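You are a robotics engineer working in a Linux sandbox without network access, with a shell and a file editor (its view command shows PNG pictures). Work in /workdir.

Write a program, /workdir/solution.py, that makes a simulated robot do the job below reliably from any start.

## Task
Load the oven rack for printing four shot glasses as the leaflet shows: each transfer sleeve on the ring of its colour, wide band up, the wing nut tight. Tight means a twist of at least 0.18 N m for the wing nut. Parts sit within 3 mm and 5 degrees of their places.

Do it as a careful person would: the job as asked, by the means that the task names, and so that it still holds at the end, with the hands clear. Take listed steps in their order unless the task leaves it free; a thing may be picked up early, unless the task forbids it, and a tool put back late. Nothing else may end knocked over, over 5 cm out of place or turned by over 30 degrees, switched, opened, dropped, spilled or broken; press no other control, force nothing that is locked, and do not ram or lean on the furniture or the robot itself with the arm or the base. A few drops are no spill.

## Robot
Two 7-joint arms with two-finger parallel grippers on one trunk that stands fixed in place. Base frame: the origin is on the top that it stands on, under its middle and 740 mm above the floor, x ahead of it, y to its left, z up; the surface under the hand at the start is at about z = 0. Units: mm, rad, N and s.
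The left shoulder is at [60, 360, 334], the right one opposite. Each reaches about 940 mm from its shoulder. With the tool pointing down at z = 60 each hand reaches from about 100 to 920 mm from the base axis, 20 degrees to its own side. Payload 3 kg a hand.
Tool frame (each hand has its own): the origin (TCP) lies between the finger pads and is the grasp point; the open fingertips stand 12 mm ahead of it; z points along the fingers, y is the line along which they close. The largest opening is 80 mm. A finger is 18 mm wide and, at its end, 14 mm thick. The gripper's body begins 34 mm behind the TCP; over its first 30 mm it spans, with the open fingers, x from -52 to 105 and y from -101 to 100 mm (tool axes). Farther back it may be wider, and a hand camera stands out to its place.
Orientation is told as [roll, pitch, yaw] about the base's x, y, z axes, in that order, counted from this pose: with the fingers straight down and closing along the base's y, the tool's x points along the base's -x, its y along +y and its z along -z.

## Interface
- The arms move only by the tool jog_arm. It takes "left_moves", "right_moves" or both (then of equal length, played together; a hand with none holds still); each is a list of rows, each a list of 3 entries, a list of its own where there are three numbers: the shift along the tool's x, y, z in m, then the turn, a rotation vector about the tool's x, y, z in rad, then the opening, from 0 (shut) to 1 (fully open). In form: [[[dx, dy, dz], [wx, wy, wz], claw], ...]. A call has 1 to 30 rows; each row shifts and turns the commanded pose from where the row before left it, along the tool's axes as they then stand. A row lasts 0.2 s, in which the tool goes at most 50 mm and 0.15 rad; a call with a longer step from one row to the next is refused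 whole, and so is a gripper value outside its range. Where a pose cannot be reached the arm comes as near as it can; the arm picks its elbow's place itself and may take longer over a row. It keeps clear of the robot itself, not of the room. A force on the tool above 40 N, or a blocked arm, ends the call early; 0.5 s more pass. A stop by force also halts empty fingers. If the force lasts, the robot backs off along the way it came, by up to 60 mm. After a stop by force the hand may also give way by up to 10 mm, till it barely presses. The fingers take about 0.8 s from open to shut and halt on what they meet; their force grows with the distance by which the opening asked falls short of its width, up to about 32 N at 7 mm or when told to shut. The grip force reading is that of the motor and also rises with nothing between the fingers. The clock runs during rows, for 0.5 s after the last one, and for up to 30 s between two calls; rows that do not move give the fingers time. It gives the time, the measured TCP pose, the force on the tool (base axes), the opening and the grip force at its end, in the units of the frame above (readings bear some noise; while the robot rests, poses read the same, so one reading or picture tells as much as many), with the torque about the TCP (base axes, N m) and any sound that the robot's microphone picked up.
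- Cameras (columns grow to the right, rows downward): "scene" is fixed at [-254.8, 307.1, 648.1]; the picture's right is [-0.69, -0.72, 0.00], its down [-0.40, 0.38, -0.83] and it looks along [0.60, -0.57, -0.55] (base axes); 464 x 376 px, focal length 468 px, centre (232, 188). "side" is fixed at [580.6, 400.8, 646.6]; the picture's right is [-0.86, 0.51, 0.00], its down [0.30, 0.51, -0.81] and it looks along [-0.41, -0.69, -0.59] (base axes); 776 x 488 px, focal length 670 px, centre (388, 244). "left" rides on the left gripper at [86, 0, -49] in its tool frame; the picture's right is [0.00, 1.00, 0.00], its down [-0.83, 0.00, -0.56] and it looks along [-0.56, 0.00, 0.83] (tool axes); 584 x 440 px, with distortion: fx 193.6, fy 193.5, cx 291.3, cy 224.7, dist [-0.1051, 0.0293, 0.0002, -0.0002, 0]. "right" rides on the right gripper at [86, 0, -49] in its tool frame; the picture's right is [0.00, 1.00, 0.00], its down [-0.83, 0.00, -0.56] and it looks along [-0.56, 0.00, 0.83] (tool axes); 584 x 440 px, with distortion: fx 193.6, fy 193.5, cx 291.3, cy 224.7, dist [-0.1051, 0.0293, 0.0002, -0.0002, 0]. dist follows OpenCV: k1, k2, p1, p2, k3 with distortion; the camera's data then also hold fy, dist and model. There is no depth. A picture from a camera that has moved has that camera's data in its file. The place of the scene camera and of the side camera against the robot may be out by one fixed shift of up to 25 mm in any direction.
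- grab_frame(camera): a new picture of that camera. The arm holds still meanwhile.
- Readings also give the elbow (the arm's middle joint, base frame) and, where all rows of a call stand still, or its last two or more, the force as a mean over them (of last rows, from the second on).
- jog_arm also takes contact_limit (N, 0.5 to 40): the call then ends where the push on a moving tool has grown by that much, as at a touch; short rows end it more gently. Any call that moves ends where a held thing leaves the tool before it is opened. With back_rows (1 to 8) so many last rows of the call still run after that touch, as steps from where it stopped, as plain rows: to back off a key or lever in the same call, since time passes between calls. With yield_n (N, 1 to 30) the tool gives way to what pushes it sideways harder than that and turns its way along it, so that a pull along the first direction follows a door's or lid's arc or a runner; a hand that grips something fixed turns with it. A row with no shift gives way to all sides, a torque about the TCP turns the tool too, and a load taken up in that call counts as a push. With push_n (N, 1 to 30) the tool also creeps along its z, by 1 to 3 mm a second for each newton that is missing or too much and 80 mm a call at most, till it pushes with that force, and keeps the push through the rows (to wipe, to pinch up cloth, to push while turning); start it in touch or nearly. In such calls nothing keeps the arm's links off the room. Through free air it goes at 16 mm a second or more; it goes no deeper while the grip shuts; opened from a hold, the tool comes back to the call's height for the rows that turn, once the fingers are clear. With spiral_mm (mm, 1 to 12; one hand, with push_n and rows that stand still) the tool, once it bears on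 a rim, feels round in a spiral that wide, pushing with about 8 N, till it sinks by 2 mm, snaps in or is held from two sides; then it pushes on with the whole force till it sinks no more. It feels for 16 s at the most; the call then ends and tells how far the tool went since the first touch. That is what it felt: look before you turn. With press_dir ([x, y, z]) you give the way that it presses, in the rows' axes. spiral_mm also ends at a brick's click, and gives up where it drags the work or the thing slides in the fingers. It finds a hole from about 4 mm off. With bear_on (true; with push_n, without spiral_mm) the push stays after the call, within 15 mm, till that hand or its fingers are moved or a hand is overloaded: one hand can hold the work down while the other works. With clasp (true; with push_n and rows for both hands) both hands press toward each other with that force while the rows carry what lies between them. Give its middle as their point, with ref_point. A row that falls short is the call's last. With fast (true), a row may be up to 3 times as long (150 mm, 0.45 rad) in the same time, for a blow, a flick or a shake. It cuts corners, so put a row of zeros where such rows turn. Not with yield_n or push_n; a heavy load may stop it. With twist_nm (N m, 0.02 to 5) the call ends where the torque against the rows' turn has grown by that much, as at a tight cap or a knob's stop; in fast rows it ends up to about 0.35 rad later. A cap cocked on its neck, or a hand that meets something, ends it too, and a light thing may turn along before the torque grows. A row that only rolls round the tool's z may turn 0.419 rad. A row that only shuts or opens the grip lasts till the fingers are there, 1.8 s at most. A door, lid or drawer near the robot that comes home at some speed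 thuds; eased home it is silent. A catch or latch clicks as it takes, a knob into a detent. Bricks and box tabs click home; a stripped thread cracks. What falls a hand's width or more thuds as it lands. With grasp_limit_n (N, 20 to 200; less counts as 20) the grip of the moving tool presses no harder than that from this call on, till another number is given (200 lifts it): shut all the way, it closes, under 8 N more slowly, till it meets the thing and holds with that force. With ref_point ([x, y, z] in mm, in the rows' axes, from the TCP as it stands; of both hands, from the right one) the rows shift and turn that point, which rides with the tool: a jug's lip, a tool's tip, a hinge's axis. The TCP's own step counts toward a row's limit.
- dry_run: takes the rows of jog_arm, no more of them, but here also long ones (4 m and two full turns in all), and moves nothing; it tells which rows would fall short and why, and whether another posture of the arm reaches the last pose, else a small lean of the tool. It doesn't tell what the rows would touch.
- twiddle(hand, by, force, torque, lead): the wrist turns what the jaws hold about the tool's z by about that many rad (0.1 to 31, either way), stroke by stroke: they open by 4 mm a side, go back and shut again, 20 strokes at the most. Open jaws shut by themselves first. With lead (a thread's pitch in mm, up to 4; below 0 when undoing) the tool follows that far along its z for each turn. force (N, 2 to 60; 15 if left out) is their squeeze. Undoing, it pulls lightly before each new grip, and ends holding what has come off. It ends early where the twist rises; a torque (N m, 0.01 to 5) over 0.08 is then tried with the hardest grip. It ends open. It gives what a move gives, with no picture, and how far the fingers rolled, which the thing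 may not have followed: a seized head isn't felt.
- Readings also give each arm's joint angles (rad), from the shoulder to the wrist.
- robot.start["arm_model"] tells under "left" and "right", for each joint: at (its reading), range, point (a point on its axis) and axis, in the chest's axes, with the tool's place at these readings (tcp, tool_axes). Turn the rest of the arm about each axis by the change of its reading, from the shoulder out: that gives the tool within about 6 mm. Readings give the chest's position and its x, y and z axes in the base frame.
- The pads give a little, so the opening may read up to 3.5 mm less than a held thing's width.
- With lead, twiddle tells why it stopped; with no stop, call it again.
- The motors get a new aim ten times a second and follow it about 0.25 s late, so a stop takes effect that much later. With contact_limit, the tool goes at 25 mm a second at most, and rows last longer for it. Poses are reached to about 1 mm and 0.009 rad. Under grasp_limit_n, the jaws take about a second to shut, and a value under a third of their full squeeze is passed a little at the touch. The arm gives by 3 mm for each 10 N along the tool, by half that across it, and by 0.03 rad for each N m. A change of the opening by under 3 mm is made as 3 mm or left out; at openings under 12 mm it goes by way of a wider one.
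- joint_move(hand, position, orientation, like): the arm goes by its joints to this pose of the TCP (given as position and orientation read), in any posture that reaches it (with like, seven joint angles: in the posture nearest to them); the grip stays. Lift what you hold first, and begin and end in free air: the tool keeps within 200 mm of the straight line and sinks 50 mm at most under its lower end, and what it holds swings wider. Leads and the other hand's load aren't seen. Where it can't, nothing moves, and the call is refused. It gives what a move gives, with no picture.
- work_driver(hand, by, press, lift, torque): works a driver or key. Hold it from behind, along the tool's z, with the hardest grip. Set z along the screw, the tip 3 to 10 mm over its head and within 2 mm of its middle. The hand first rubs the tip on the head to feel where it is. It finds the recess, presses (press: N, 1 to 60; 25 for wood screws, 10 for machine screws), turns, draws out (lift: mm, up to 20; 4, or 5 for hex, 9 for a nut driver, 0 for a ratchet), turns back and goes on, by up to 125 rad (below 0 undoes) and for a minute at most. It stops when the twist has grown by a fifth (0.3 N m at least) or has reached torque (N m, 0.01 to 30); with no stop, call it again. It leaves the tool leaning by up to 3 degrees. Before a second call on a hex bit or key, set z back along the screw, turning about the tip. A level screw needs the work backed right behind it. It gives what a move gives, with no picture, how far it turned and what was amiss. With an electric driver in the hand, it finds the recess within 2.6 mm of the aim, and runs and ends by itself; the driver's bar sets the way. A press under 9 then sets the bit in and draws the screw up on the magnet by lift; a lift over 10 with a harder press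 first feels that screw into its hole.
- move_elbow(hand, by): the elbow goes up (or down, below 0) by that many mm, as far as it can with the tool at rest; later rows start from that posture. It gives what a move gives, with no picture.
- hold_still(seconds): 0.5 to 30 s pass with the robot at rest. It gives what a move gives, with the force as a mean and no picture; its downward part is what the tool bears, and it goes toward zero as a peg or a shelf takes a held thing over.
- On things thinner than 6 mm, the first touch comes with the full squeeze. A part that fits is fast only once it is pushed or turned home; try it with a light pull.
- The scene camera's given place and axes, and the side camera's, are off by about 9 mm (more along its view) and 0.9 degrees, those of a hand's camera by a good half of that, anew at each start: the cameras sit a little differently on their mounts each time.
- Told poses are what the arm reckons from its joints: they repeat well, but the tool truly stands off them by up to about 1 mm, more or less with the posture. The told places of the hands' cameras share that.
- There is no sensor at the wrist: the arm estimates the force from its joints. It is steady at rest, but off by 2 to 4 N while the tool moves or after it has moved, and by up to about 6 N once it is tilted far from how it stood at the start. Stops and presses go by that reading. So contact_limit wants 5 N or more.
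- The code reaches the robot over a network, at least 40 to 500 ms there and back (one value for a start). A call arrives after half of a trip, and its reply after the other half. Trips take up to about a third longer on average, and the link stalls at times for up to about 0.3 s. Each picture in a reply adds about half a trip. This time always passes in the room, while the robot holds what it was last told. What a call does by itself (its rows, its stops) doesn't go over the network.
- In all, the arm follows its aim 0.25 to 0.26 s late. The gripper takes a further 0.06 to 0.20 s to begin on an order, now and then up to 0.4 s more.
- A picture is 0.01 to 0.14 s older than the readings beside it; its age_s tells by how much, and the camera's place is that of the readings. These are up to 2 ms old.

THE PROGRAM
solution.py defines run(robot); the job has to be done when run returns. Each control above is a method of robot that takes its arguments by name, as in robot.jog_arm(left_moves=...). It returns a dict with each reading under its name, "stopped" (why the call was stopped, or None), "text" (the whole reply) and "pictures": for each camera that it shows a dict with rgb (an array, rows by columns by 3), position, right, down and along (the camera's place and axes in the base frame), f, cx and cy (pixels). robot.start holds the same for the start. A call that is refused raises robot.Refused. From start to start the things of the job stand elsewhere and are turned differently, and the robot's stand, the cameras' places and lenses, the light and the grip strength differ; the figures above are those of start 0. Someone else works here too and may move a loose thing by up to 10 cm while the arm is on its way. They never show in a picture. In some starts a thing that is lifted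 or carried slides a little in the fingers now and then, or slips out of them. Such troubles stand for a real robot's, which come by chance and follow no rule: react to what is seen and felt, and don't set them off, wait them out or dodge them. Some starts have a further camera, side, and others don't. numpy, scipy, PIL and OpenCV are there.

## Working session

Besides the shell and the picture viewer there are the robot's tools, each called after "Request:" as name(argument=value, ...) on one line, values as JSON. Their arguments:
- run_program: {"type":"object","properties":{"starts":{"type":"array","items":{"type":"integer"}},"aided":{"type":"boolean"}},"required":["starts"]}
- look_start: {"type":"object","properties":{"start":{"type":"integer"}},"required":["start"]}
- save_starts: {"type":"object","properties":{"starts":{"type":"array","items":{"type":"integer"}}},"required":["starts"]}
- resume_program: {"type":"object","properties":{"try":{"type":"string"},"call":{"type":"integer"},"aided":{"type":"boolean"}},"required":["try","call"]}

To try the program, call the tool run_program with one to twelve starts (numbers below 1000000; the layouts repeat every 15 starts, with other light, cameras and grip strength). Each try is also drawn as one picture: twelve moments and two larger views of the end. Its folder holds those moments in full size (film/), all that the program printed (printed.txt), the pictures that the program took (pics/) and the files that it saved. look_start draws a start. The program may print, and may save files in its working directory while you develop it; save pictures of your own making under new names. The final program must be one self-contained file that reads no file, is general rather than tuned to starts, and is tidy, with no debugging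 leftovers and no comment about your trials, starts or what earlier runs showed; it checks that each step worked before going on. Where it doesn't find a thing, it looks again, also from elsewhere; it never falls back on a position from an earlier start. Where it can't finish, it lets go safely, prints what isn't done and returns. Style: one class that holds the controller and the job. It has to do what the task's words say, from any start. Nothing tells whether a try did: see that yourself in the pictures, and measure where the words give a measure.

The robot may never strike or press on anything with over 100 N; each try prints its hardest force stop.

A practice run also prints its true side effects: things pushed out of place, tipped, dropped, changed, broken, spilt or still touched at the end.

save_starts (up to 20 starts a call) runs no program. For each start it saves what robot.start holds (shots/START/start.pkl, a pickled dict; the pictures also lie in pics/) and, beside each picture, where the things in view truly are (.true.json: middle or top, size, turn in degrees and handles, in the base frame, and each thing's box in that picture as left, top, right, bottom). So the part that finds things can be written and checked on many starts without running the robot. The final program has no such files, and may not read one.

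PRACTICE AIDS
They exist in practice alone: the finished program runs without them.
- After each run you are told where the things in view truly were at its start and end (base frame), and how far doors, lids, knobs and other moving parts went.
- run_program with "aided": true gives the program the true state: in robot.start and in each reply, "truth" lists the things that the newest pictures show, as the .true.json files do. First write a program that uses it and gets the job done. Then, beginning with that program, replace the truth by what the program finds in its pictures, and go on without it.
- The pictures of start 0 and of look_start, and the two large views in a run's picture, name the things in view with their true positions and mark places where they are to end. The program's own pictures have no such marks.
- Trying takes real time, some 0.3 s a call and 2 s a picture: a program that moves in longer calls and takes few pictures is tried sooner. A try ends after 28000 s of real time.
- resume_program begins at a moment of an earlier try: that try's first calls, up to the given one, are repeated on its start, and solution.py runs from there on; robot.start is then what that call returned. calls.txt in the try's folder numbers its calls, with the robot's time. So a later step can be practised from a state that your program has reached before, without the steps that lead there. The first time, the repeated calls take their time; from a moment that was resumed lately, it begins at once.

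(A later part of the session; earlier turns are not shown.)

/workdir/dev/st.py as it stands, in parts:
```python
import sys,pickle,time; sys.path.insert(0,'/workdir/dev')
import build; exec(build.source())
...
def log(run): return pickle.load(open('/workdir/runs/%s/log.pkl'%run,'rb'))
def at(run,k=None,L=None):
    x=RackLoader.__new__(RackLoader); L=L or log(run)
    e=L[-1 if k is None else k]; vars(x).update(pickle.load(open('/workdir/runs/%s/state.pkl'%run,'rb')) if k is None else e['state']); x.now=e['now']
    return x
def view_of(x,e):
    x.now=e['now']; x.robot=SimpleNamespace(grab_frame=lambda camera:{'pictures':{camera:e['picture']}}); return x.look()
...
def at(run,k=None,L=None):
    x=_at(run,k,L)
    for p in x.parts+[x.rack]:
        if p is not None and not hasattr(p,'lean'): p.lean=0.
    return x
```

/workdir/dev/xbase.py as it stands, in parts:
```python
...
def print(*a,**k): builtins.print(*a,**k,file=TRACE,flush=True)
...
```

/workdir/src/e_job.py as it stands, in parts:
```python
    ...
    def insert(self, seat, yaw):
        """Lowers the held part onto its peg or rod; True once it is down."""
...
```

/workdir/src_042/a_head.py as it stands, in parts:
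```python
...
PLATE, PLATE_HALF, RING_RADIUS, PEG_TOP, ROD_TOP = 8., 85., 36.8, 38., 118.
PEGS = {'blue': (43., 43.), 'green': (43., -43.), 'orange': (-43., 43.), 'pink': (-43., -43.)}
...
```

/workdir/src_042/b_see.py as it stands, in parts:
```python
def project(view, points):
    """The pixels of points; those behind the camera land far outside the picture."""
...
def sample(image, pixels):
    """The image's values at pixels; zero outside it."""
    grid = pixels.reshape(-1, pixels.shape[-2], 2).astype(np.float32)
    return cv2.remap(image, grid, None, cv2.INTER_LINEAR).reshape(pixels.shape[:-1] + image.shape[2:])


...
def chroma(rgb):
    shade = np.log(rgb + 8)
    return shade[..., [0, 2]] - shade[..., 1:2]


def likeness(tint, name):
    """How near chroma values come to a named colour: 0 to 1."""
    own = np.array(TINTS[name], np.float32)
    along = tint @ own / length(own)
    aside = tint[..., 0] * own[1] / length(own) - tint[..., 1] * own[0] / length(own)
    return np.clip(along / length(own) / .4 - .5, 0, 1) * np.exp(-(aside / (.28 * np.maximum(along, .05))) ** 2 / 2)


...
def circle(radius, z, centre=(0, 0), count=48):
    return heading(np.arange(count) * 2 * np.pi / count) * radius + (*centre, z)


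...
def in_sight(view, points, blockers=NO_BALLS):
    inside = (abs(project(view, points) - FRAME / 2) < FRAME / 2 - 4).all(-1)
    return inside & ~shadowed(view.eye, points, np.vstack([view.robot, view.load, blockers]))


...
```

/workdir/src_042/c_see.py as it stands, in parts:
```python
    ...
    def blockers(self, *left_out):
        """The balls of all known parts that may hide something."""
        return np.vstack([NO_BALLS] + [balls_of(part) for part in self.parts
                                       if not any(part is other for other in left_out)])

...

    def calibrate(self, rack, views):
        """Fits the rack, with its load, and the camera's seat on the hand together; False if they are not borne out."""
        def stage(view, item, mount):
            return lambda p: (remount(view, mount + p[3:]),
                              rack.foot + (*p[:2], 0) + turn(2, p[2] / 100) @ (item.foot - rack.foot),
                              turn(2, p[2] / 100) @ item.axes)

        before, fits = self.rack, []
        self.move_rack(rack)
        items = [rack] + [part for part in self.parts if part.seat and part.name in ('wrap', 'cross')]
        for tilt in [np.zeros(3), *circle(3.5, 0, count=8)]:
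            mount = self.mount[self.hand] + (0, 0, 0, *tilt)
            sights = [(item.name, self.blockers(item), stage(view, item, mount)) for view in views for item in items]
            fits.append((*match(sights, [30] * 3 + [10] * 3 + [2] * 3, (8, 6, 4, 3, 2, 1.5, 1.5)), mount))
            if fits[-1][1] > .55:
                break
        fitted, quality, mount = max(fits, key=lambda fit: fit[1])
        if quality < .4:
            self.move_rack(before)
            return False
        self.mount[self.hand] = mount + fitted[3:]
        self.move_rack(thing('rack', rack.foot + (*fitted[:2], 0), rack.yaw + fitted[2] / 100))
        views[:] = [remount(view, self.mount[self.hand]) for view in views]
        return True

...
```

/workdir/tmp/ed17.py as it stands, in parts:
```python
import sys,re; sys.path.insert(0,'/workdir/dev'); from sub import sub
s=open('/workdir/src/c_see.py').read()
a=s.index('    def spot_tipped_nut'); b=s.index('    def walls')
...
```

View /workdir/runs/045_start138/film.png

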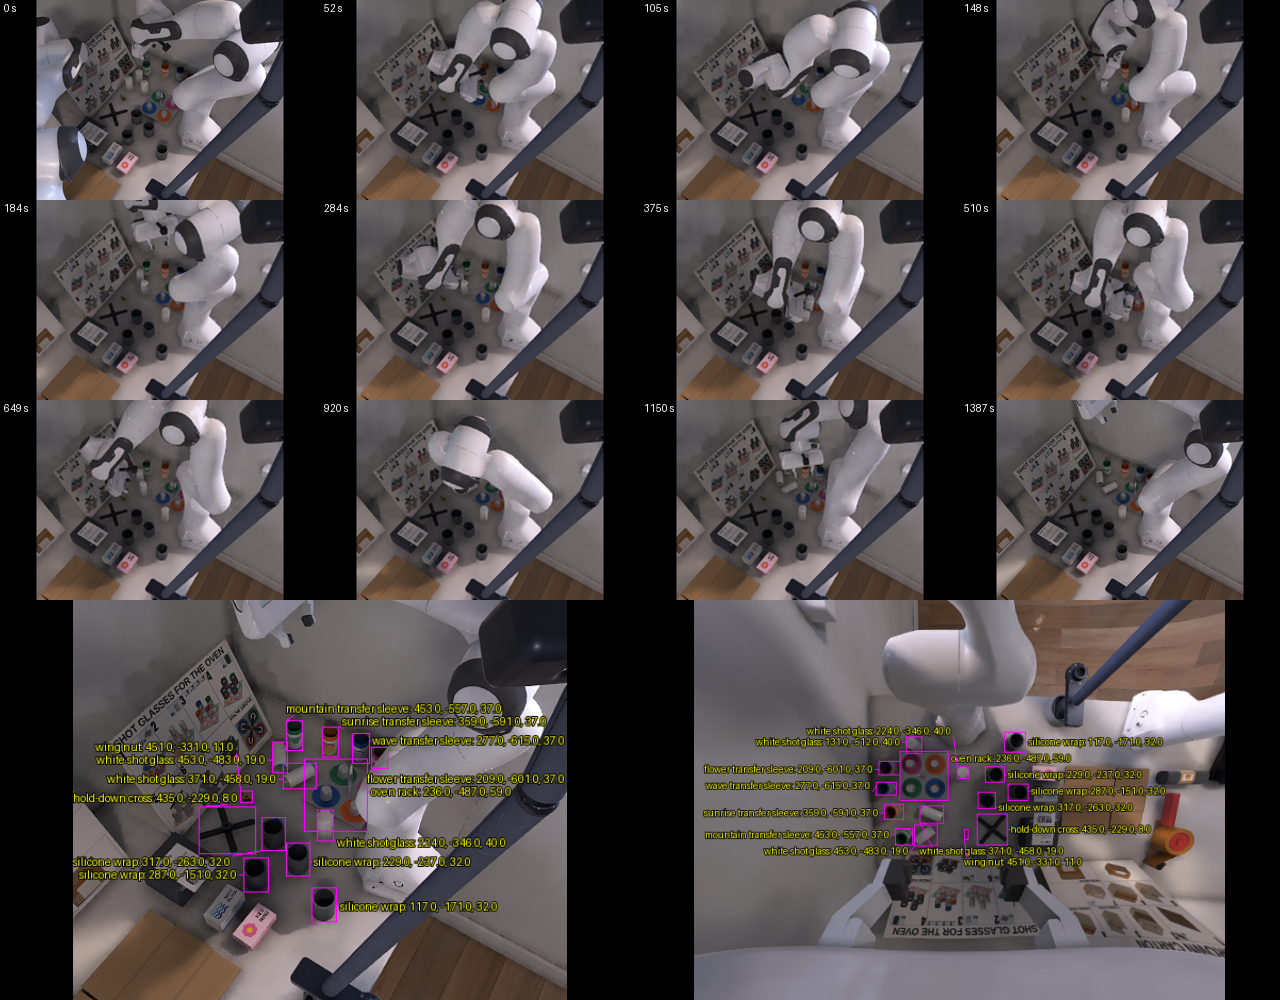

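```bash
cd /workdir && grep -v "JM extra\|joint r\|spot_parts\|< access\|< free_spots\|< plan_transfer" runs/045_start138/trace.txt | cut -c1-215 | sed -n 14,135p
```

```text
  < spot_rack [7] = <rack [ 260.5 -397.     0. ] y0>
  < calibrate <rack [ 260.5 -397.     0. ] y0> [7] = True
 < find_rack [7] = True
      #20 pic [7]
      #22 pic [8]
 < views_from [[30 -40 260 -45 40] [90 0 250 0 52] [10 0 230 0 30] [30 50 260 55 40]] [ 261.85 -396.03    0.  ] = [view view] (4s)
 < calibrate <rack [ 261.85 -396.03    0.  ] y-0> [9] = True
 < find_wall [9] = -689.50
 < map_clutter [7] = arr(443, 4) (106s)
< survey  = None (162s)
 < plan_rack_shift  = [ 273.97 -379.78]
 > shift_rack [ 273.97 -379.78]
      #24 jog_a r t53 [264.8, -394.1, 152.8] [0, 50, 30] F [-1.4, 0.5, -0.5] Tz 0.36 w 29.7 0.1   
      #25 pic [9]
   < refit <rack [ 261.97 -395.78    0.  ] y-0> [view] [8 6 4 2.50 1.50] = <rack [ 265.14 -398.21    0.  ] y3 q0.21>
  < sight_rack  = False
 < shift_rack  = False (11s)
 > survey 
      #27 pic [10]
      #29 pic [11]
      #31 pic [12]
      #33 pic [13]
      #35 pic [14]
      #37 pic [15]
      #39 pic [16]
      #41 pic [17]
  < views_from [8] [-19.34  12.53  16.51] = [8] (11s)
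   < calibrate <rack [ 261.97 -395.78    0.  ] y-0> [8] = True (8s)
  < find_rack [8] = True (8s)
      #43 pic [18]
      #45 pic [19]
      #47 pic [20]
  < views_from [[30 -40 260 -45 40] [90 0 250 0 52] [10 0 230 0 30] [30 50 260 55 40]] [ 250.02 -384.68    0.  ] = [view view view] (4s)
  < calibrate <rack [ 250.02 -384.68    0.  ] y4> [11] = True (11s)
  < find_wall [11] = -691.00
  < map_clutter [8] = arr(547, 4) (43s)
 < survey  = None (108s)
  > plan_next glass
  < plan_next  = [<glass [ 466.77 -408.48    0.  ] y-0 q0.91> <glass [ 204.14 -344.81    8.  ] y4 @orange> {sort={height=80.00 radius=19.00 hold=70.00 opening=54.00 width=37.30 entry=38.00 seat=8.00 aside=0.00 squee
  > transfer <glass [ 466.77 -408.48    0.  ] y-0 q0.91> <glass [ 204.14 -344.81    8.  ] y4 @orange> {sort={height=80.00 radius=19.00 hold=70.00 opening=54.00 width=37.30 entry=38.00 seat=8.00 aside=0.00 squeeze=0.
   > fetch <glass [ 466.77 -408.48    0.  ] y-0 q0.91> {sort={height=80.00 radius=19.00 hold=70.00 opening=54.00 width=37.30 entry=38.00 seat=8.00 aside=0.00 squeeze=0.00 release=8.00 fold=48 soft=False} pitch=0.87 
      #51 jog_a r t110 [426.4, -391.4, 178.3] [0, 50, 158] F [2.4, 1.2, -1.9] Tz -0.09 w 53.8 0.0   
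      #52 pic [21]
     < refit <glass [ 466.77 -408.48    0.  ] y-0 q0.91> [view] [6 4 2.50 1.50] = <glass [ 466.19 -407.74    0.  ] y-0 q0.63>
    < sight <glass [ 466.19 -407.74    0.  ] y-0 q0.91> = True
      #53 jog_a r t112 [462.3, -406.5, 97.9] [0, 50, 157] F [1.3, 1.9, -1.9] Tz 0.04 w 53.8 0.1   
      #54 pic [22]
     < refit <glass [ 466.19 -407.74    0.  ] y-0 q0.91> [view] [6 4 2.50 1.50] = <glass [ 466.42 -407.89   -0.  ] y-0 q0.69>
    < sight <glass [ 466.42 -407.89   -0.  ] y-0 q0.91> = True
      #55 jog_a r t112 [463.0, -406.6, 95.2] [1, 50, 158] F [1.3, 2.7, -1.4] Tz -0.26 w 53.8 0.0   
      #56 jog_a r t114 [462.9, -405.8, 73.5] [0, 50, 158] F [1.1, 2.4, -1.9] Tz -0.09 w 53.8 0.0 {'contact_limit': 7}  
      #57 jog_a r t115 [462.7, -406.3, 73.7] [0, 50, 157] F [3.1, 2.4, -0.5] Tz -0.17 w 37.0 38.0   
      #58 jog_a r t117 [462.9, -406.4, 98.1] [0, 50, 158] F [1.6, 1.9, -2.0] Tz -0.21 w 37.0 38.1   
      #59 jog_a r t118 [426.4, -390.8, 177.2] [0, 50, 157] F [0.8, 2.4, -3.3] Tz -0.2 w 37.0 37.7   
      #60 pic [23]
    < measure_held view = None
   < fetch  = True (14s)
   > deliver <glass [ 466.42 -407.89   -0.  ] y-0 q0.91> <glass [ 204.14 -344.81    8.  ] y4 @orange> {yaw=0.72 pitch=0.87 ease=0.58 hover=[ 234.22 -318.44  105.  ]} -2.03
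    > insert orange -2.03
      #66 pic [24]
      < measure_held view = None
      < refit <rack [ 249.85 -384.91    0.  ] y4> [view] [6 4 2.50 1.50] = <rack [ 250.   -385.11   -0.16] y4 q0.64>
     < aim orange = [ 204.24 -345.06    7.84]
      #67 jog_a r t127 [207.5, -342.5, 119.0] [0, 50, 41] F [-1.3, -0.7, 0.5] Tz 0.51 w 37.0 38.2   
      #68 pic [25]
      < measure_held view = None
      < refit <rack [ 250.   -385.11   -0.16] y4 q0.64> [view] [6 4 2.50 1.50] = <rack [ 250.16 -384.83    0.43] y4 q0.62>
     < aim orange = [ 204.43 -344.75    8.43]
      #69 jog_a r t129 [207.5, -341.6, 109.3] [0, 50, 41] F [-2.2, -1.0, -0.2] Tz 0.31 w 37.0 37.7 {'contact_limit': 6}  
      #70 jog_a r t130 [207.2, -343.4, 81.7] [0, 50, 41] F [-1.9, -1.6, 0.0] Tz 0.29 w 37.0 37.7 {'contact_limit': 6}  
    < insert  = True (5s)
      #71 jog_a r t132 [207.3, -343.2, 81.6] [0, 50, 41] F [-1.7, -1.7, 0.9] Tz 0.27 w 54.0 0.1   
      #72 jog_a r t133 [207.3, -342.6, 120.7] [0, 50, 41] F [-0.9, -0.8, -0.3] Tz 0.2 w 54.0 0.0   
      #73 jog_a r t134 [236.8, -316.9, 179.5] [1, 50, 42] F [-1.3, 0.3, -0.1] Tz 0.38 w 54.0 0.0   
      #74 pic [26]
    < refit <glass [ 204.32 -346.02    8.  ] y-116> [view] = <glass [ 202.18 -342.49    8.  ] y-116 q0.33>
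   < deliver  = True (13s)
  < transfer  = True (27s)
 < load_next glass = True (30s)
  > plan_next glass
  < plan_next  = [<glass [ 450.48 -476.57    0.  ] y0 q0.98> <glass [ 210.08 -430.57    8.43] y4 @pink> {sort={height=80.00 radius=19.00 hold=70.00 opening=54.00 width=37.30 entry=38.00 seat=8.00 aside=0.00 squeeze=
  > transfer <glass [ 450.48 -476.57    0.  ] y0 q0.98> <glass [ 210.08 -430.57    8.43] y4 @pink> {sort={height=80.00 radius=19.00 hold=70.00 opening=54.00 width=37.30 entry=38.00 seat=8.00 aside=0.00 squeeze=0.00 
   > fetch <glass [ 450.48 -476.57    0.  ] y0 q0.98> {sort={height=80.00 radius=19.00 hold=70.00 opening=54.00 width=37.30 entry=38.00 seat=8.00 aside=0.00 squeeze=0.00 release=8.00 fold=48 soft=False} pitch=0.59 s
      #78 jog_a r t140 [416.6, -502.7, 179.2] [0, 34, -143] F [0.3, 2.9, -1.5] Tz -0.38 w 54.0 0.1   
      #79 pic [27]
     < refit <glass [ 450.48 -476.57    0.  ] y0 q0.98> [view] [6 4 2.50 1.50] = <glass [ 449.71 -476.12    0.  ] y0 q0.65>
    < sight <glass [ 449.71 -476.12    0.  ] y0 q0.98> = True
      #80 jog_a r t142 [447.3, -477.5, 99.3] [0, 34, -142] F [-0.5, 1.7, 1.0] Tz -0.13 w 54.0 0.0   
      #81 pic [28]
     < refit <glass [ 449.71 -476.12    0.  ] y0 q0.98> [view] [6 4 2.50 1.50] = <glass [ 450.04 -476.19   -0.  ] y0 q0.62>
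    < sight <glass [ 450.04 -476.19   -0.  ] y0 q0.98> = True
      #82 jog_a r t143 [448.1, -478.6, 95.8] [0, 34, -142] F [0.0, 1.9, 0.1] Tz -0.17 w 54.0 0.0   
      #83 jog_a r t144 [447.7, -477.5, 74.0] [0, 34, -143] F [-0.5, 1.4, 0.2] Tz -0.29 w 54.0 0.1 {'contact_limit': 7}  
      #84 jog_a r t146 [447.7, -477.6, 74.1] [0, 34, -143] F [-0.5, 1.2, 0.1] Tz -0.31 w 37.2 37.6   
      #85 jog_a r t148 [447.6, -477.4, 99.6] [0, 34, -143] F [-0.9, 1.3, -2.1] Tz -0.34 w 37.2 37.9   
      #86 jog_a r t149 [415.1, -503.0, 178.6] [0, 34, -142] F [0.6, 2.5, -1.7] Tz -0.39 w 37.2 38.0   
      #87 pic [29]
    < measure_held view = None
   < fetch  = True (10s)
   > deliver <glass [ 450.04 -476.19   -0.  ] y0 q0.98> <glass [ 210.08 -430.57    8.43] y4 @pink> {yaw=5.43 pitch=0.59 ease=0.62 hover=[ 236.46 -460.63  105.  ]} 1.64
    > insert pink 1.64
      #91 pic [30]
      < measure_held view = None
      < refit <rack [ 250.16 -384.83    0.43] y4 q0.62> [view] [6 4 2.50 1.50] = <rack [ 254.58 -385.97    0.35] y2 q0.17>
     < aim pink = None
    < insert  = False
      #92 jog_a r t156 [252.5, -471.5, 180.5] [-1, 47, -50] F [1.5, 7.8, 3.4] Tz -0.08 w 37.5 37.6   
      #93 jog_a r t156 [237.5, -464.1, 177.4] [-1, 46, -50] F [0.6, 3.5, -1.0] Tz -0.09 w 37.5 37.7   
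   < deliver  = False (7s)
   > deliver <glass [ 450.04 -476.19   -0.  ] y0 q0.98> <glass [ 450.04 -476.19   -0.  ] y0 q0.98> {yaw=3.80 pitch=0.59 ease=1.29 hover=[ 418.74 -500.92  105.  ]} 0.00
      #97 pic [31]
     < measure_held view = None
      #98 jog_a r t163 [448.7, -478.7, 98.6] [-1, 46, -143] F [-0.6, 2.2, -1.7] Tz -0.32 w 37.2 37.7   
      #99 jog_a r t165 [448.3, -479.3, 74.7] [-1, 46, -143] F [-1.3, 3.1, -0.1] Tz -0.43 w 37.0 37.8 {'contact_limit': 6} STOP stopped in row 2 (right hand): the force on the tool changed by as much as was asked; th
    < stand [ 450.04 -476.19   -0.  ] 0.00 = True (4s)
      #100 jog_a r t166 [448.3, -479.3, 74.7] [-1, 46, -143] F [-1.3, 3.1, -0.5] Tz -0.42 w 54.0 0.1   
      #101 jog_a r t167 [447.7, -479.5, 98.5] [-1, 46, -143] F [-0.3, 1.8, -1.3] Tz -0.5 w 54.0 0.0   
      #102 jog_a r t168 [416.4, -503.3, 179.3] [-1, 46, -143] F [0.4, 3.7, -0.8] Tz -0.38 w 54.0 0.1   
      #103 pic [32]
    < refit <glass [ 450.35 -476.59   -0.  ] y0> [view] = <glass [ 446.66 -482.2    -0.  ] y0 q0.64>
   < deliver  = True (10s)
      #104 jog_a r t169 [416.6, -503.2, 179.0] [-1, 46, -143] F [0.4, 3.7, -0.9] Tz -0.37 w 54.0 0.1   
```

```bash
cd /workdir && grep -v "JM extra\|joint r\|spot_parts\|< access\|< free_spots\|< plan_transfer\|#[0-9]* pic\|measure_held\|views_from\|find_wall\|map_clutter\|< refit" runs/045_start138/trace.txt | awk '/#104 /,/#330 /' | grep -v "jog_a" | cut -c1-150 | head -70; grep -n "force on the tool rose\|40 N" runs/045_start138/trace.txt | cut -c1-260 | head -8
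```

```text
  < transfer  = False (28s)
 < load_next glass = False (29s)
 > survey glass
   < calibrate <rack [ 250.16 -384.83    0.43] y4 q0.62> [8] = True
  < find_rack [8] = True
  < calibrate <rack [ 237.85 -400.89    0.43] y-1> [11] = True
  < shows <glass [ 194.77 -358.55    8.  ] y-121 q0.91 @orange> [11] = False
  < spot_fallen [17] glass = [] (20s)
 < survey  = None (203s)
  > plan_next glass
   > relay <glass [ 384.02 -429.59    0.  ] y0 q0.92> <glass [ 194.98 -357.3     8.43] y-1 @orange> 0.36
   < relay  = None (121s)
  < plan_next  = [<glass [ 384.02 -429.59    0.  ] y0 q0.92> <glass [ 194.98 -357.3     8.43] y-1 @orange> {sort={height=80.00 radius=19.00 hold=70.00
  > transfer <glass [ 384.02 -429.59    0.  ] y0 q0.92> <glass [ 194.98 -357.3     8.43] y-1 @orange> {sort={height=80.00 radius=19.00 hold=70.00 open
   > fetch <glass [ 384.02 -429.59    0.  ] y0 q0.92> {sort={height=80.00 radius=19.00 hold=70.00 opening=54.00 width=37.30 entry=38.00 seat=8.00 asid
    < sight <glass [ 383.55 -428.88    0.  ] y0 q0.92> = True
    < sight <glass [ 383.5  -429.09    0.  ] y0 q0.92> = True
   < fetch  = True (14s)
   > deliver <glass [ 383.5  -429.09    0.  ] y0 q0.92> <glass [ 194.98 -357.3     8.43] y-1 @orange> {yaw=0.51 pitch=1.01 ease=0.21 hover=[ 229.85 -3
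    > insert orange -0.53
     < aim orange = [ 195.31 -356.87    8.39]
     < aim orange = [ 195.44 -357.3     8.64]
     < aim orange = [ 195.29 -357.12    8.79]
     < aim orange = [ 195.07 -357.06    8.89]
     < aim orange = [ 195.49 -357.06    8.76]
     < aim orange = [ 195.24 -357.12    8.81]
     < aim orange = [ 195.29 -357.12    9.04]
     < aim orange = [ 195.1  -357.35    9.16]
     < aim orange = [ 195.39 -357.09    9.32]
     < aim orange = [ 195.25 -356.8     9.19]
     < aim orange = [ 195.16 -356.84    9.41]
     < aim orange = [ 194.96 -356.82    9.47]
     < aim orange = [ 194.92 -356.84    9.27]
     < aim orange = [ 195.09 -356.85    8.97]
     < aim orange = [ 195.25 -356.96    9.1 ]
     < aim orange = [ 195.48 -356.91    9.14]
    < insert  = False (75s)
   < deliver  = False (81s)
   > deliver <glass [ 383.5  -429.09    0.  ] y0 q0.92> <glass [ 383.5  -429.09    0.  ] y0 q0.92> {yaw=1.05 pitch=1.01 ease=1.36 hover=[ 404.02 -394.
    < stand [ 383.5  -429.09    0.  ] 0.00 = True (4s)
   < deliver  = True (6s)
  < transfer  = False (102s)
 < load_next glass = False (247s)
 > survey glass
   < calibrate <rack [ 237.91 -400.47    1.14] y-1 q0.52> [8] = True
  < find_rack [8] = True
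  < calibrate <rack [ 238.23 -400.88    1.14] y-1> [11] = True
  < spot_fallen [16] glass = [] (5s)
 < survey  = None (95s)
  > plan_next glass
   > relay <glass [ 385.66 -426.33    0.  ] y-0 q0.92> <glass [ 195.13 -357.39    9.14] y-1 @orange> 0.37
   < relay  = None (70s)
  < plan_next  = [<glass [ 385.66 -426.33    0.  ] y-0 q0.92> <glass [ 195.13 -357.39    9.14] y-1 @orange> {sort={height=80.00 radius=19.00 hold=70.0
  > transfer <glass [ 385.66 -426.33    0.  ] y-0 q0.92> <glass [ 195.13 -357.39    9.14] y-1 @orange> {sort={height=80.00 radius=19.00 hold=70.00 ope
   > fetch <glass [ 385.66 -426.33    0.  ] y-0 q0.92> {sort={height=80.00 radius=19.00 hold=70.00 opening=54.00 width=37.30 entry=38.00 seat=8.00 asi
    < sight <glass [ 385.41 -425.87    0.  ] y-0 q0.92> = True
    < sight <glass [ 385.4  -426.42    0.  ] y-0 q0.92> = True
   < fetch  = True (11s)
   > deliver <glass [ 385.4  -426.42    0.  ] y-0 q0.92> <glass [ 195.13 -357.39    9.14] y-1 @orange> {yaw=0.51 pitch=1.01 ease=0.22 hover=[ 230.   -
    > insert orange -0.67
     < aim orange = [ 195.73 -357.39    8.91]
     < aim orange = [ 194.91 -357.52    9.65]
     < aim orange = [ 195.63 -357.35    9.34]
     < aim orange = [ 195.39 -357.25    9.17]
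     < aim orange = [ 195.58 -357.15    9.27]
     < aim orange = [ 195.56 -357.18    9.33]
     < aim orange = [ 195.29 -357.03    8.92]
     < aim orange = [ 195.7  -357.05    9.29]
     < aim orange = [ 195.46 -357.25    9.54]
     < aim orange = [ 195.69 -357.29    9.54]
422:      #178 jog_a r t308 [206.9, -352.4, 116.3] [2, 58, 31] F [-0.3, 0.6, 2.4] Tz 0.33 w 36.7 38.1  STOP stopped in row 2 (right hand): the force on the tool passed its limit at 40 N (the readings are from after the stop); the commanded pose is now the me 
653:      #275 jog_a r t483 [213.1, -347.9, 146.1] [1, 59, 30] F [-1.2, -0.8, 3.4] Tz 0.3 w 37.0 38.0  STOP stopped in row 2 (right hand): the force on the tool passed its limit at 40 N (the readings are from after the stop); the commanded pose is now the me 
939:      #397 jog_a r t705 [208.8, -350.7, 135.4] [2, 59, 32] F [-0.2, -1.9, 2.0] Tz 0.1 w 36.4 38.0  STOP stopped in row 2 (right hand): the force on the tool passed its limit at 40 N (the readings are from after the stop); the commanded pose is now the me 
944:      #399 jog_a r t706 [209.1, -350.6, 133.2] [3, 59, 32] F [-1.4, -0.1, 5.5] Tz 0.34 w 36.4 38.1  STOP stopped in row 2 (right hand): the force on the tool passed its limit at 40 N (the readings are from after the stop); the commanded pose is now the me 
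1210:      #513 jog_a r t933 [210.6, -348.1, 145.7] [0, 59, 29] F [-2.8, -1.1, 0.9] Tz 0.38 w 36.7 37.9  STOP stopped in row 2 (right hand): the force on the tool passed its limit at 40 N (the readings are from after the stop); the commanded pose is now the me
1611:      #678 jog_a r t1252 [135.7, -512.4, 85.3] [0, 58, 0] F [-3.3, -0.8, 1.2] Tz -0.06 w 54.3 0.1 {'contact_limit': 7} STOP stopped in row 2 (right hand): the force on the tool passed its limit at 40 N (the readings are from after the stop); the commanded
```

```bash
cd /workdir && python - <<'EOF'
import sys; sys.path.insert(0,'/workdir/dev'); from sub import sub
sub('c_see.py','''    def calibrate(self, rack, views):
''','''    def ring_tint(self, rack, views):
        """How well the rings in sight have the colours that they would have with the rack at that place: 0 to 1."""
        marks = []
        for view, (colour, peg) in product(views, PEGS.items()):
            points = rack.foot + circle(RING_RADIUS - 5, PLATE, peg) @ rack.axes.T
            rgb = sample(view.rgb, project(view, points))[in_sight(view, points, self.blockers())]
            marks += list(likeness(chroma(rgb) - view.white, colour))
        return np.mean(marks or 0)

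    def calibrate(self, rack, views):
''')
EOF
cat > tmp/t67.py <<'EOF'
import sys,glob,os,re; sys.path.insert(0,'/workdir/dev')
from st import *
for d in sorted(glob.glob('/workdir/runs/04[025]*')):
    run=os.path.basename(d); L=log(run); res={}
    for k,e in enumerate(L[:-1]):
        if e['stack'][-1] in ('aim','sight_rack','nut_views') or (e['stack'][-1]=='views_from' and e['state']['rack'] is not None):
            x=at(run,k,L); v=view_of(x,e); r=L[k+1]['state']['rack']
            key=e['stack'][-1][:3]+(x.held.name[:2] if x.held else '')
            res.setdefault(key,[]).append(x.ring_tint(r,[v]))
    print(run,' '.join('%s %.2f/%.2f'%(k,min(v),np.median(v)) for k,v in res.items())); del L
EOF
python tmp/t67.py
```

```text
040_start112 vie 0.73/0.88 sig 0.38/0.68 aimgl 0.79/0.93 aimsl 0.78/0.93 aimwr 0.75/0.85 aimcr 0.87/0.89 aimnu 0.88/0.89 nut 0.72/0.79
040_start113 vie 0.77/0.94 sig 0.22/0.60 aimgl 0.76/0.96 aimsl 0.82/0.95 aimwr 0.67/0.86 aimcr 0.86/0.90 aimnu 0.89/0.90 nut 0.82/0.89
040_start114 vie 0.77/0.92 sig 0.31/0.64 aimgl 0.79/0.86 aimsl 0.84/0.91 aimwr 0.67/0.83 aimcr 0.86/0.88 aimnu 0.87/0.90 nut 0.58/0.72
040_start115 vie 0.68/0.90 sig 0.28/0.63 aimgl 0.79/0.87 aimsl 0.84/0.92 aimwr 0.70/0.84 aimcr 0.88/0.90 aimnu 0.89/0.90 nut 0.34/0.54
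040_start116 vie 0.78/0.86 aimgl 0.80/0.93 aimsl 0.78/0.92 aimwr 0.77/0.85 aimcr 0.78/0.82 aimnu 0.87/0.88 nut 0.75/0.84
040_start117 vie 0.70/0.91 sig 0.28/0.63 aimgl 0.82/0.96 aimsl 0.85/0.93 aimwr 0.76/0.83 aimcr 0.82/0.84 aimnu 0.84/0.85 nut 0.80/0.84
040_start118 vie 0.68/0.91 sig 0.56/0.77 aimgl 0.80/0.92 aimsl 0.82/0.96 aimwr 0.72/0.85 aimcr 0.86/0.88 aimnu 0.85/0.86 nut 0.58/0.66
040_start119 vie 0.74/0.92 sig 0.19/0.57 aimgl 0.74/0.89 aimsl 0.82/0.90 aimwr 0.75/0.83 aimcr 0.85/0.86 aimnu 0.89/0.89 nut 0.66/0.69
040_start120 vie 0.73/0.95 sig 0.24/0.62 aimgl 0.80/0.95 aimsl 0.81/0.91 aimwr 0.64/0.82 aimcr 0.82/0.82 aimnu 0.88/0.89 nut 0.86/0.92
040_start121 vie 0.19/0.87 sig 0.17/0.26 aimgl 0.78/0.93 aimsl 0.84/0.90 aimwr 0.74/0.83 aimcr 0.85/0.87 aimnu 0.88/0.89 nut 0.44/0.47
040_start122 vie 0.71/0.89 sig 0.18/0.57 aimgl 0.82/0.93 aimsl 0.84/0.93 aimwr 0.78/0.89 aimcr 0.84/0.87 aimnu 0.84/0.85 nut 0.87/0.91
040_start123 vie 0.64/0.92 sig 0.30/0.63 aimgl 0.81/0.91 aimsl 0.82/0.93 aimwr 0.70/0.85 aimcr 0.81/0.85 aimnu 0.88/0.90 nut 0.74/0.79
042_start124 vie 0.76/0.89 sig 0.46/0.72 aimgl 0.81/0.95 aimsl 0.80/0.91 aimwr 0.72/0.83 aimcr 0.77/0.82 aimnu 0.86/0.87 nut 0.57/0.59
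042_start125 vie 0.80/0.93 sig 0.19/0.58 aimgl 0.81/0.95 aimsl 0.86/0.90 aimwr 0.72/0.81 aimcr 0.86/0.87 aimnu 0.88/0.89 nut 0.64/0.67
042_start126 vie 0.78/0.92 sig 0.24/0.61 aimgl 0.84/0.93 aimsl 0.85/0.93 aimwr 0.68/0.83 aimcr 0.80/0.84
042_start127 vie 0.69/0.90 sig 0.35/0.67 aimgl 0.78/0.93 aimsl 0.85/0.95 aimwr 0.76/0.85 aimcr 0.74/0.82 aimnu 0.81/0.82 nut 0.44/0.46
042_start128 vie 0.74/0.86 sig 0.20/0.57 aimgl 0.80/0.89 aimsl 0.84/0.93 aimwr 0.68/0.79 aimcr 0.87/0.88 aimnu 0.89/0.91 nut 0.70/0.82
042_start129 vie 0.77/0.92 sig 0.27/0.62 aimgl 0.78/0.96 aimsl 0.86/0.93 aimwr 0.67/0.81 aimcr 0.84/0.84 aimnu 0.86/0.88 nut 0.51/0.66
042_start130 vie 0.68/0.90 sig 0.28/0.62 aimgl 0.77/0.92 aimsl 0.84/0.91 aimwr 0.66/0.78 aimcr 0.90/0.90 aimnu 0.87/0.88 nut 0.76/0.78
042_start131 vie 0.69/0.86 aimgl 0.78/0.93 aimsl 0.82/0.93 aimwr 0.70/0.83 aimcr 0.82/0.85 aimnu 0.85/0.90 nut 0.51/0.80
042_start132 vie 0.68/0.86 sig 0.26/0.61 aimgl 0.78/0.86 aimsl 0.83/0.94 aimwr 0.70/0.77 aimcr 0.82/0.83 aimnu 0.87/0.87 nut 0.75/0.82
042_start133 vie 0.79/0.92 sig 0.41/0.69 aimgl 0.78/0.88 aimsl 0.82/0.89 aimwr 0.70/0.86 aimcr 0.85/0.87 aimnu 0.80/0.82 nut 0.75/0.87
042_start134 vie 0.73/0.85 sig 0.19/0.59 aimgl 0.80/0.92 aimsl 0.83/0.91 aimwr 0.77/0.81 aimcr 0.77/0.80 aimnu 0.83/0.84 nut 0.21/0.30
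042_start135 vie 0.67/0.93 sig 0.27/0.62 aimgl 0.80/0.87 aimsl 0.80/0.96 aimwr 0.76/0.84 aimcr 0.82/0.86 aimnu 0.85/0.88 nut 0.33/0.66
045_start136 vie 0.17/0.86 sig 0.15/0.22 aimgl 0.77/0.92 aimsl 0.81/0.94 aimwr 0.75/0.78 aimcr 0.80/0.83 aimnu 0.85/0.89 nut 0.78/0.86
045_start137 vie 0.19/0.96 sig 0.18/0.18
045_start138 vie 0.00/0.00 sig 0.00/0.00 aimgl 0.00/0.00
045_start139 vie 0.80/0.89 sig 0.41/0.70 aimgl 0.79/0.90 aimsl 0.82/0.87 aimwr 0.72/0.87 aimcr 0.78/0.79 aimnu 0.86/0.87 nut 0.88/0.91
045_start140 vie 0.76/0.92 sig 0.20/0.58 aimgl 0.78/0.93 aimsl 0.84/0.94 aimwr 0.73/0.82 aimcr 0.79/0.81 aimnu 0.88/0.91 nut 0.41/0.63
045_start141 vie 0.72/0.92 sig 0.21/0.59 aimgl 0.84/0.90 aimsl 0.84/0.94 aimwr 0.68/0.88 aimcr 0.81/0.86 aimnu 0.86/0.89 nut 0.89/0.90
045_start142 vie 0.69/0.89 sig 0.37/0.68 aimgl 0.79/0.85 aimsl 0.79/0.94 aimwr 0.80/0.88 aimcr 0.84/0.84 aimnu 0.85/0.88 nut 0.34/0.58
045_start143 vie 0.71/0.89 sig 0.21/0.59 aimgl 0.76/0.94 aimsl 0.82/0.89 aimwr 0.65/0.80 aimcr 0.83/0.85 aimnu 0.90/0.92 nut 0.79/0.85
045_start144 vie 0.74/0.85 sig 0.29/0.63 aimgl 0.81/0.90 aimsl 0.80/0.90 aimwr 0.69/0.85 aimcr 0.70/0.76 aimnu 0.84/0.85 nut 0.28/0.42
045_start145 vie 0.71/0.90 sig 0.29/0.63 aimgl 0.80/0.91 aimsl 0.85/0.93 aimwr 0.71/0.80 aimcr 0.87/0.87 aimnu 0.87/0.88 nut 0.31/0.34
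045_start146 vie 0.74/0.89 aimgl 0.81/0.90 aimsl 0.83/0.92 aimwr 0.77/0.79 aimcr 0.87/0.88 aimnu 0.88/0.92 nut 0.77/0.84
045_start147 vie 0.73/0.89 sig 0.30/0.64 aimgl 0.80/0.94 aimsl 0.82/0.95 aimwr 0.65/0.83 aimcr 0.85/0.86 aimnu 0.88/0.89 nut 0.52/0.72
```

```bash
cd /workdir && grep -v "JM extra\|spot_parts\|< access\|< free_spots\|< plan_transfer\|#[0-9]* pic\|measure_held\|views_from\|find_wall\|map_clutter\|< refit" runs/045_start138/trace.txt | awk '/#15[0-9] /,/#200 /' | cut -c1-250 | head -60; grep -c STOP runs/045_start138/trace.txt; grep STOP runs/045_start138/trace.txt | sed 's/.*STOP//' | cut -c1-100 | sed 's/row [0-9]*//' | sort | uniq -c; ls runs/045_start138; grep -n " 17[0-9] \| 18[0-9] " runs/045_start138/calls.txt | cut -c1-300 | head
```

```text
      #151 jog_a r t286 [385.7, -425.0, 97.7] [0, 58, 60] F [1.3, -1.7, -1.2] Tz 0.21 w 54.0 0.0   
    < sight <glass [ 383.5  -429.09    0.  ] y0 q0.92> = True
      #153 jog_a r t287 [386.3, -425.6, 95.0] [0, 58, 60] F [-1.7, 0.1, -0.4] Tz 0.55 w 54.0 0.1   
      #154 jog_a r t289 [385.1, -425.4, 72.2] [0, 58, 60] F [-0.2, 0.2, -0.1] Tz 0.43 w 54.0 0.0 {'contact_limit': 7}  
      #155 jog_a r t290 [385.2, -425.4, 72.3] [0, 58, 60] F [0.2, 0.4, -0.4] Tz 0.38 w 37.2 38.5   
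      #156 jog_a r t292 [384.8, -425.6, 97.8] [0, 58, 60] F [-0.1, 0.1, -2.3] Tz 0.27 w 37.2 37.8   
      #157 jog_a r t293 [406.0, -391.5, 177.3] [0, 58, 60] F [0.4, 0.0, -0.6] Tz 0.31 w 37.2 38.0   
   < fetch  = True (14s)
   > deliver <glass [ 383.5  -429.09    0.  ] y0 q0.92> <glass [ 194.98 -357.3     8.43] y-1 @orange> {yaw=0.51 pitch=1.01 ease=0.21 hover=[ 229.85 -337.69  105.  ]} -0.53
      #159 joint r t295 [507.7, -390.7, 352.6] [-33, 10, 19] F [2.0, -0.5, -2.4] Tz -0.1 w 37.5 38.1 q [-0.1, -0.3, 0.2, 2.4, -0.6, 1.1, 0.0]   
      #160 joint r t296 [232.8, -335.5, 177.7] [0, 58, 29] F [-0.8, -1.4, -2.1] Tz 0.21 w 37.5 38.6 q [0.1, -0.1, 0.3, 2.8, -0.1, 1.5, -0.1]   
    > insert orange -0.53
     < aim orange = [ 195.31 -356.87    8.39]
      #162 jog_a r t298 [218.4, -346.7, 150.3] [1, 58, 30] F [-1.3, -0.5, 5.2] Tz 0.41 w 37.5 37.6  STOP stopped in row 4 (right hand): the force on the tool passed its limit at 42 N (the readings are from after the stop); the commanded pose is now t
     < aim orange = [ 195.44 -357.3     8.64]
      #164 jog_a r t299 [211.9, -349.8, 141.8] [2, 59, 31] F [-0.5, -0.2, 4.8] Tz 0.33 w 37.5 37.9  STOP stopped in row 2 (right hand): the force on the tool passed its limit at 44 N (the readings are from after the stop); the commanded pose is now t
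     < aim orange = [ 195.29 -357.12    8.79]
      #166 jog_a r t300 [212.3, -350.0, 141.7] [2, 59, 31] F [-1.7, 0.5, 4.5] Tz 0.43 w 37.5 38.2  STOP stopped in row 2 (right hand): the force on the tool passed its limit at 43 N (the readings are from after the stop); the commanded pose is now th
     < aim orange = [ 195.07 -357.06    8.89]
      #168 jog_a r t301 [212.5, -350.2, 141.6] [2, 59, 31] F [-1.2, -0.1, 3.7] Tz 0.33 w 37.5 38.4  STOP stopped in row 2 (right hand): the force on the tool passed its limit at 41 N (the readings are from after the stop); the commanded pose is now t
      #169 jog_a r t302 [212.5, -350.2, 141.6] [3, 59, 31] F [-0.5, -0.8, 2.5] Tz 0.28 w 37.5 37.8 {'contact_limit': 6} STOP stopped in row 2 (right hand): the force on the tool changed by as much as was asked; the commanded pose now lies on the row'
      #170 jog_a r t303 [211.4, -350.4, 140.8] [2, 59, 31] F [-2.6, -0.3, -0.3] Tz 0.34 w 37.5 38.1  STOP stopped in row 3 (right hand): the force on the tool passed its limit at 52 N (the readings are from after the stop); the commanded pose is now 
     < aim orange = [ 195.49 -357.06    8.76]
      #172 jog_a r t304 [210.7, -351.2, 135.2] [2, 59, 31] F [-1.1, 0.5, 0.4] Tz 0.44 w 37.5 37.4  STOP stopped in row 2 (right hand): the force on the tool passed its limit at 45 N (the readings are from after the stop); the commanded pose is now th
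     < aim orange = [ 195.24 -357.12    8.81]
      #174 jog_a r t305 [209.5, -351.1, 128.7] [2, 59, 31] F [-1.3, -0.7, -0.1] Tz 0.27 w 37.2 38.3  STOP stopped in row 2 (right hand): the force on the tool passed its limit at 42 N (the readings are from after the stop); the commanded pose is now 
     < aim orange = [ 195.29 -357.12    9.04]
      #176 jog_a r t306 [206.5, -353.1, 117.8] [2, 58, 31] F [-0.8, -0.2, 4.5] Tz 0.28 w 36.7 37.7  STOP stopped in row 2 (right hand): the force on the tool passed its limit at 46 N (the readings are from after the stop); the commanded pose is now t
     < aim orange = [ 195.1  -357.35    9.16]
      #178 jog_a r t308 [206.9, -352.4, 116.3] [2, 58, 31] F [-0.3, 0.6, 2.4] Tz 0.33 w 36.7 38.1  STOP stopped in row 2 (right hand): the force on the tool passed its limit at 40 N (the readings are from after the stop); the commanded pose is now th
      #179 jog_a r t309 [207.1, -352.4, 116.3] [2, 58, 31] F [-1.5, -1.3, 1.8] Tz 0.37 w 36.7 38.1 {'contact_limit': 6} STOP stopped in row 2 (right hand): the force on the tool changed by as much as was asked; the commanded pose now lies on the row'
      #180 jog_a r t326 [204.7, -354.1, 116.1] [3, 57, 31] F [0.3, -1.5, 5.6] Tz 0.44 w 36.4 37.8 {'push_n': 8, 'spiral_mm': 3, 'press_dir': [-0.8452324541068217, -0.01870014019940139, 0.5340715338614134]}  {'the right tool went since the first touch
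      #182 jog_a r t327 [203.1, -352.9, 116.3] [1, 57, 31] F [-0.7, -1.1, 6.3] Tz 0.41 w 36.4 37.9   
      #183 jog_a r t328 [204.1, -352.8, 113.6] [1, 57, 31] F [-2.0, -0.3, -1.4] Tz 0.35 w 36.4 37.6  STOP stopped in row 3 (right hand): the force on the tool passed its limit at 43 N (the readings are from after the stop); the commanded pose is now 
     < aim orange = [ 195.39 -357.09    9.32]
      #185 jog_a r t329 [204.5, -353.3, 101.1] [2, 57, 31] F [-1.8, 1.0, 3.5] Tz 0.42 w 36.4 37.9  STOP stopped in row 2 (right hand): the force on the tool passed its limit at 42 N (the readings are from after the stop); the commanded pose is now th
     < aim orange = [ 195.25 -356.8     9.19]
      #187 jog_a r t330 [203.7, -352.5, 94.9] [2, 57, 32] F [-1.8, -0.7, -0.8] Tz 0.39 w 36.4 37.8  STOP stopped in row 2 (right hand): the force on the tool passed its limit at 47 N (the readings are from after the stop); the commanded pose is now t
     < aim orange = [ 195.16 -356.84    9.41]
      #189 jog_a r t332 [202.7, -353.1, 93.9] [2, 57, 31] F [-1.6, -1.2, 3.5] Tz 0.25 w 36.4 37.9  STOP stopped in row 1 (right hand): the force on the tool passed its limit at 44 N (the readings are from after the stop); the commanded pose is now th
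     < aim orange = [ 194.96 -356.82    9.47]
      #191 jog_a r t333 [202.9, -353.0, 93.8] [3, 57, 32] F [-0.6, -1.0, 3.7] Tz 0.18 w 36.4 38.1  STOP stopped in row 1 (right hand): the force on the tool passed its limit at 44 N (the readings are from after the stop); the commanded pose is now th
      #192 jog_a r t334 [203.0, -353.0, 93.8] [3, 57, 32] F [-1.4, -0.1, 2.1] Tz 0.39 w 36.4 38.2 {'contact_limit': 6} STOP stopped in row 2 (right hand): the force on the tool changed by as much as was asked; the commanded pose now lies on the row's
      #193 jog_a r t351 [203.5, -351.6, 93.7] [3, 57, 31] F [-4.7, -2.2, 6.2] Tz 0.21 w 36.4 38.0 {'push_n': 8, 'spiral_mm': 3, 'press_dir': [-0.8393030495887415, -0.02554279491589806, 0.5430634922169999]}  {'the right tool went since the first touch
      #195 jog_a r t352 [203.2, -351.3, 94.2] [0, 56, 30] F [-1.5, 0.7, 6.7] Tz 0.37 w 36.4 37.8   
      #196 jog_a r t353 [203.5, -351.5, 93.8] [2, 57, 32] F [-1.9, 0.1, 4.8] Tz 0.4 w 36.4 38.3  STOP stopped in row 2 (right hand): the force on the tool passed its limit at 49 N (the readings are from after the stop); the commanded pose is now the 
     < aim orange = [ 194.92 -356.84    9.27]
      #198 jog_a r t354 [203.2, -351.8, 93.7] [3, 57, 32] F [-1.1, -0.6, 2.6] Tz 0.35 w 36.4 37.9  STOP stopped in row 1 (right hand): the force on the tool passed its limit at 54 N (the readings are from after the stop); the commanded pose is now th
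     < aim orange = [ 195.09 -356.85    8.97]
      #200 jog_a r t355 [202.6, -352.4, 93.8] [3, 57, 32] F [-3.4, -0.8, 3.8] Tz 0.25 w 36.4 38.0  STOP stopped in row 1 (right hand): the force on the tool passed its limit at 48 N (the readings are from after the stop); the commanded pose is now th
63
     20  stopped in  (right hand): the force on the tool changed by as much as was asked; the commanded
      6  stopped in  (right hand): the force on the tool passed its limit at 40 N (the readings are fro
      3  stopped in  (right hand): the force on the tool passed its limit at 41 N (the readings are fro
     10  stopped in  (right hand): the force on the tool passed its limit at 42 N (the readings are fro
      9  stopped in  (right hand): the force on the tool passed its limit at 43 N (the readings are fro
      4  stopped in  (right hand): the force on the tool passed its limit at 44 N (the readings are fro
      2  stopped in  (right hand): the force on the tool passed its limit at 45 N (the readings are fro
      2  stopped in  (right hand): the force on the tool passed its limit at 46 N (the readings are fro
      1  stopped in  (right hand): the force on the tool passed its limit at 47 N (the readings are fro
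      1  stopped in  (right hand): the force on the tool passed its limit at 48 N (the readings are fro
      1  stopped in  (right hand): the force on the tool passed its limit at 49 N (the readings are fro
      1  stopped in  (right hand): the force on the tool passed its limit at 50 N (the readings are fro
      2  stopped in  (right hand): the force on the tool passed its limit at 52 N (the readings are fro
      1  stopped in  (right hand): the force on the tool passed its limit at 54 N (the readings are fro
calls.txt
film
film.png
log.pkl
pics
printed.txt
solution.py
state.pkl
trace.txt
```

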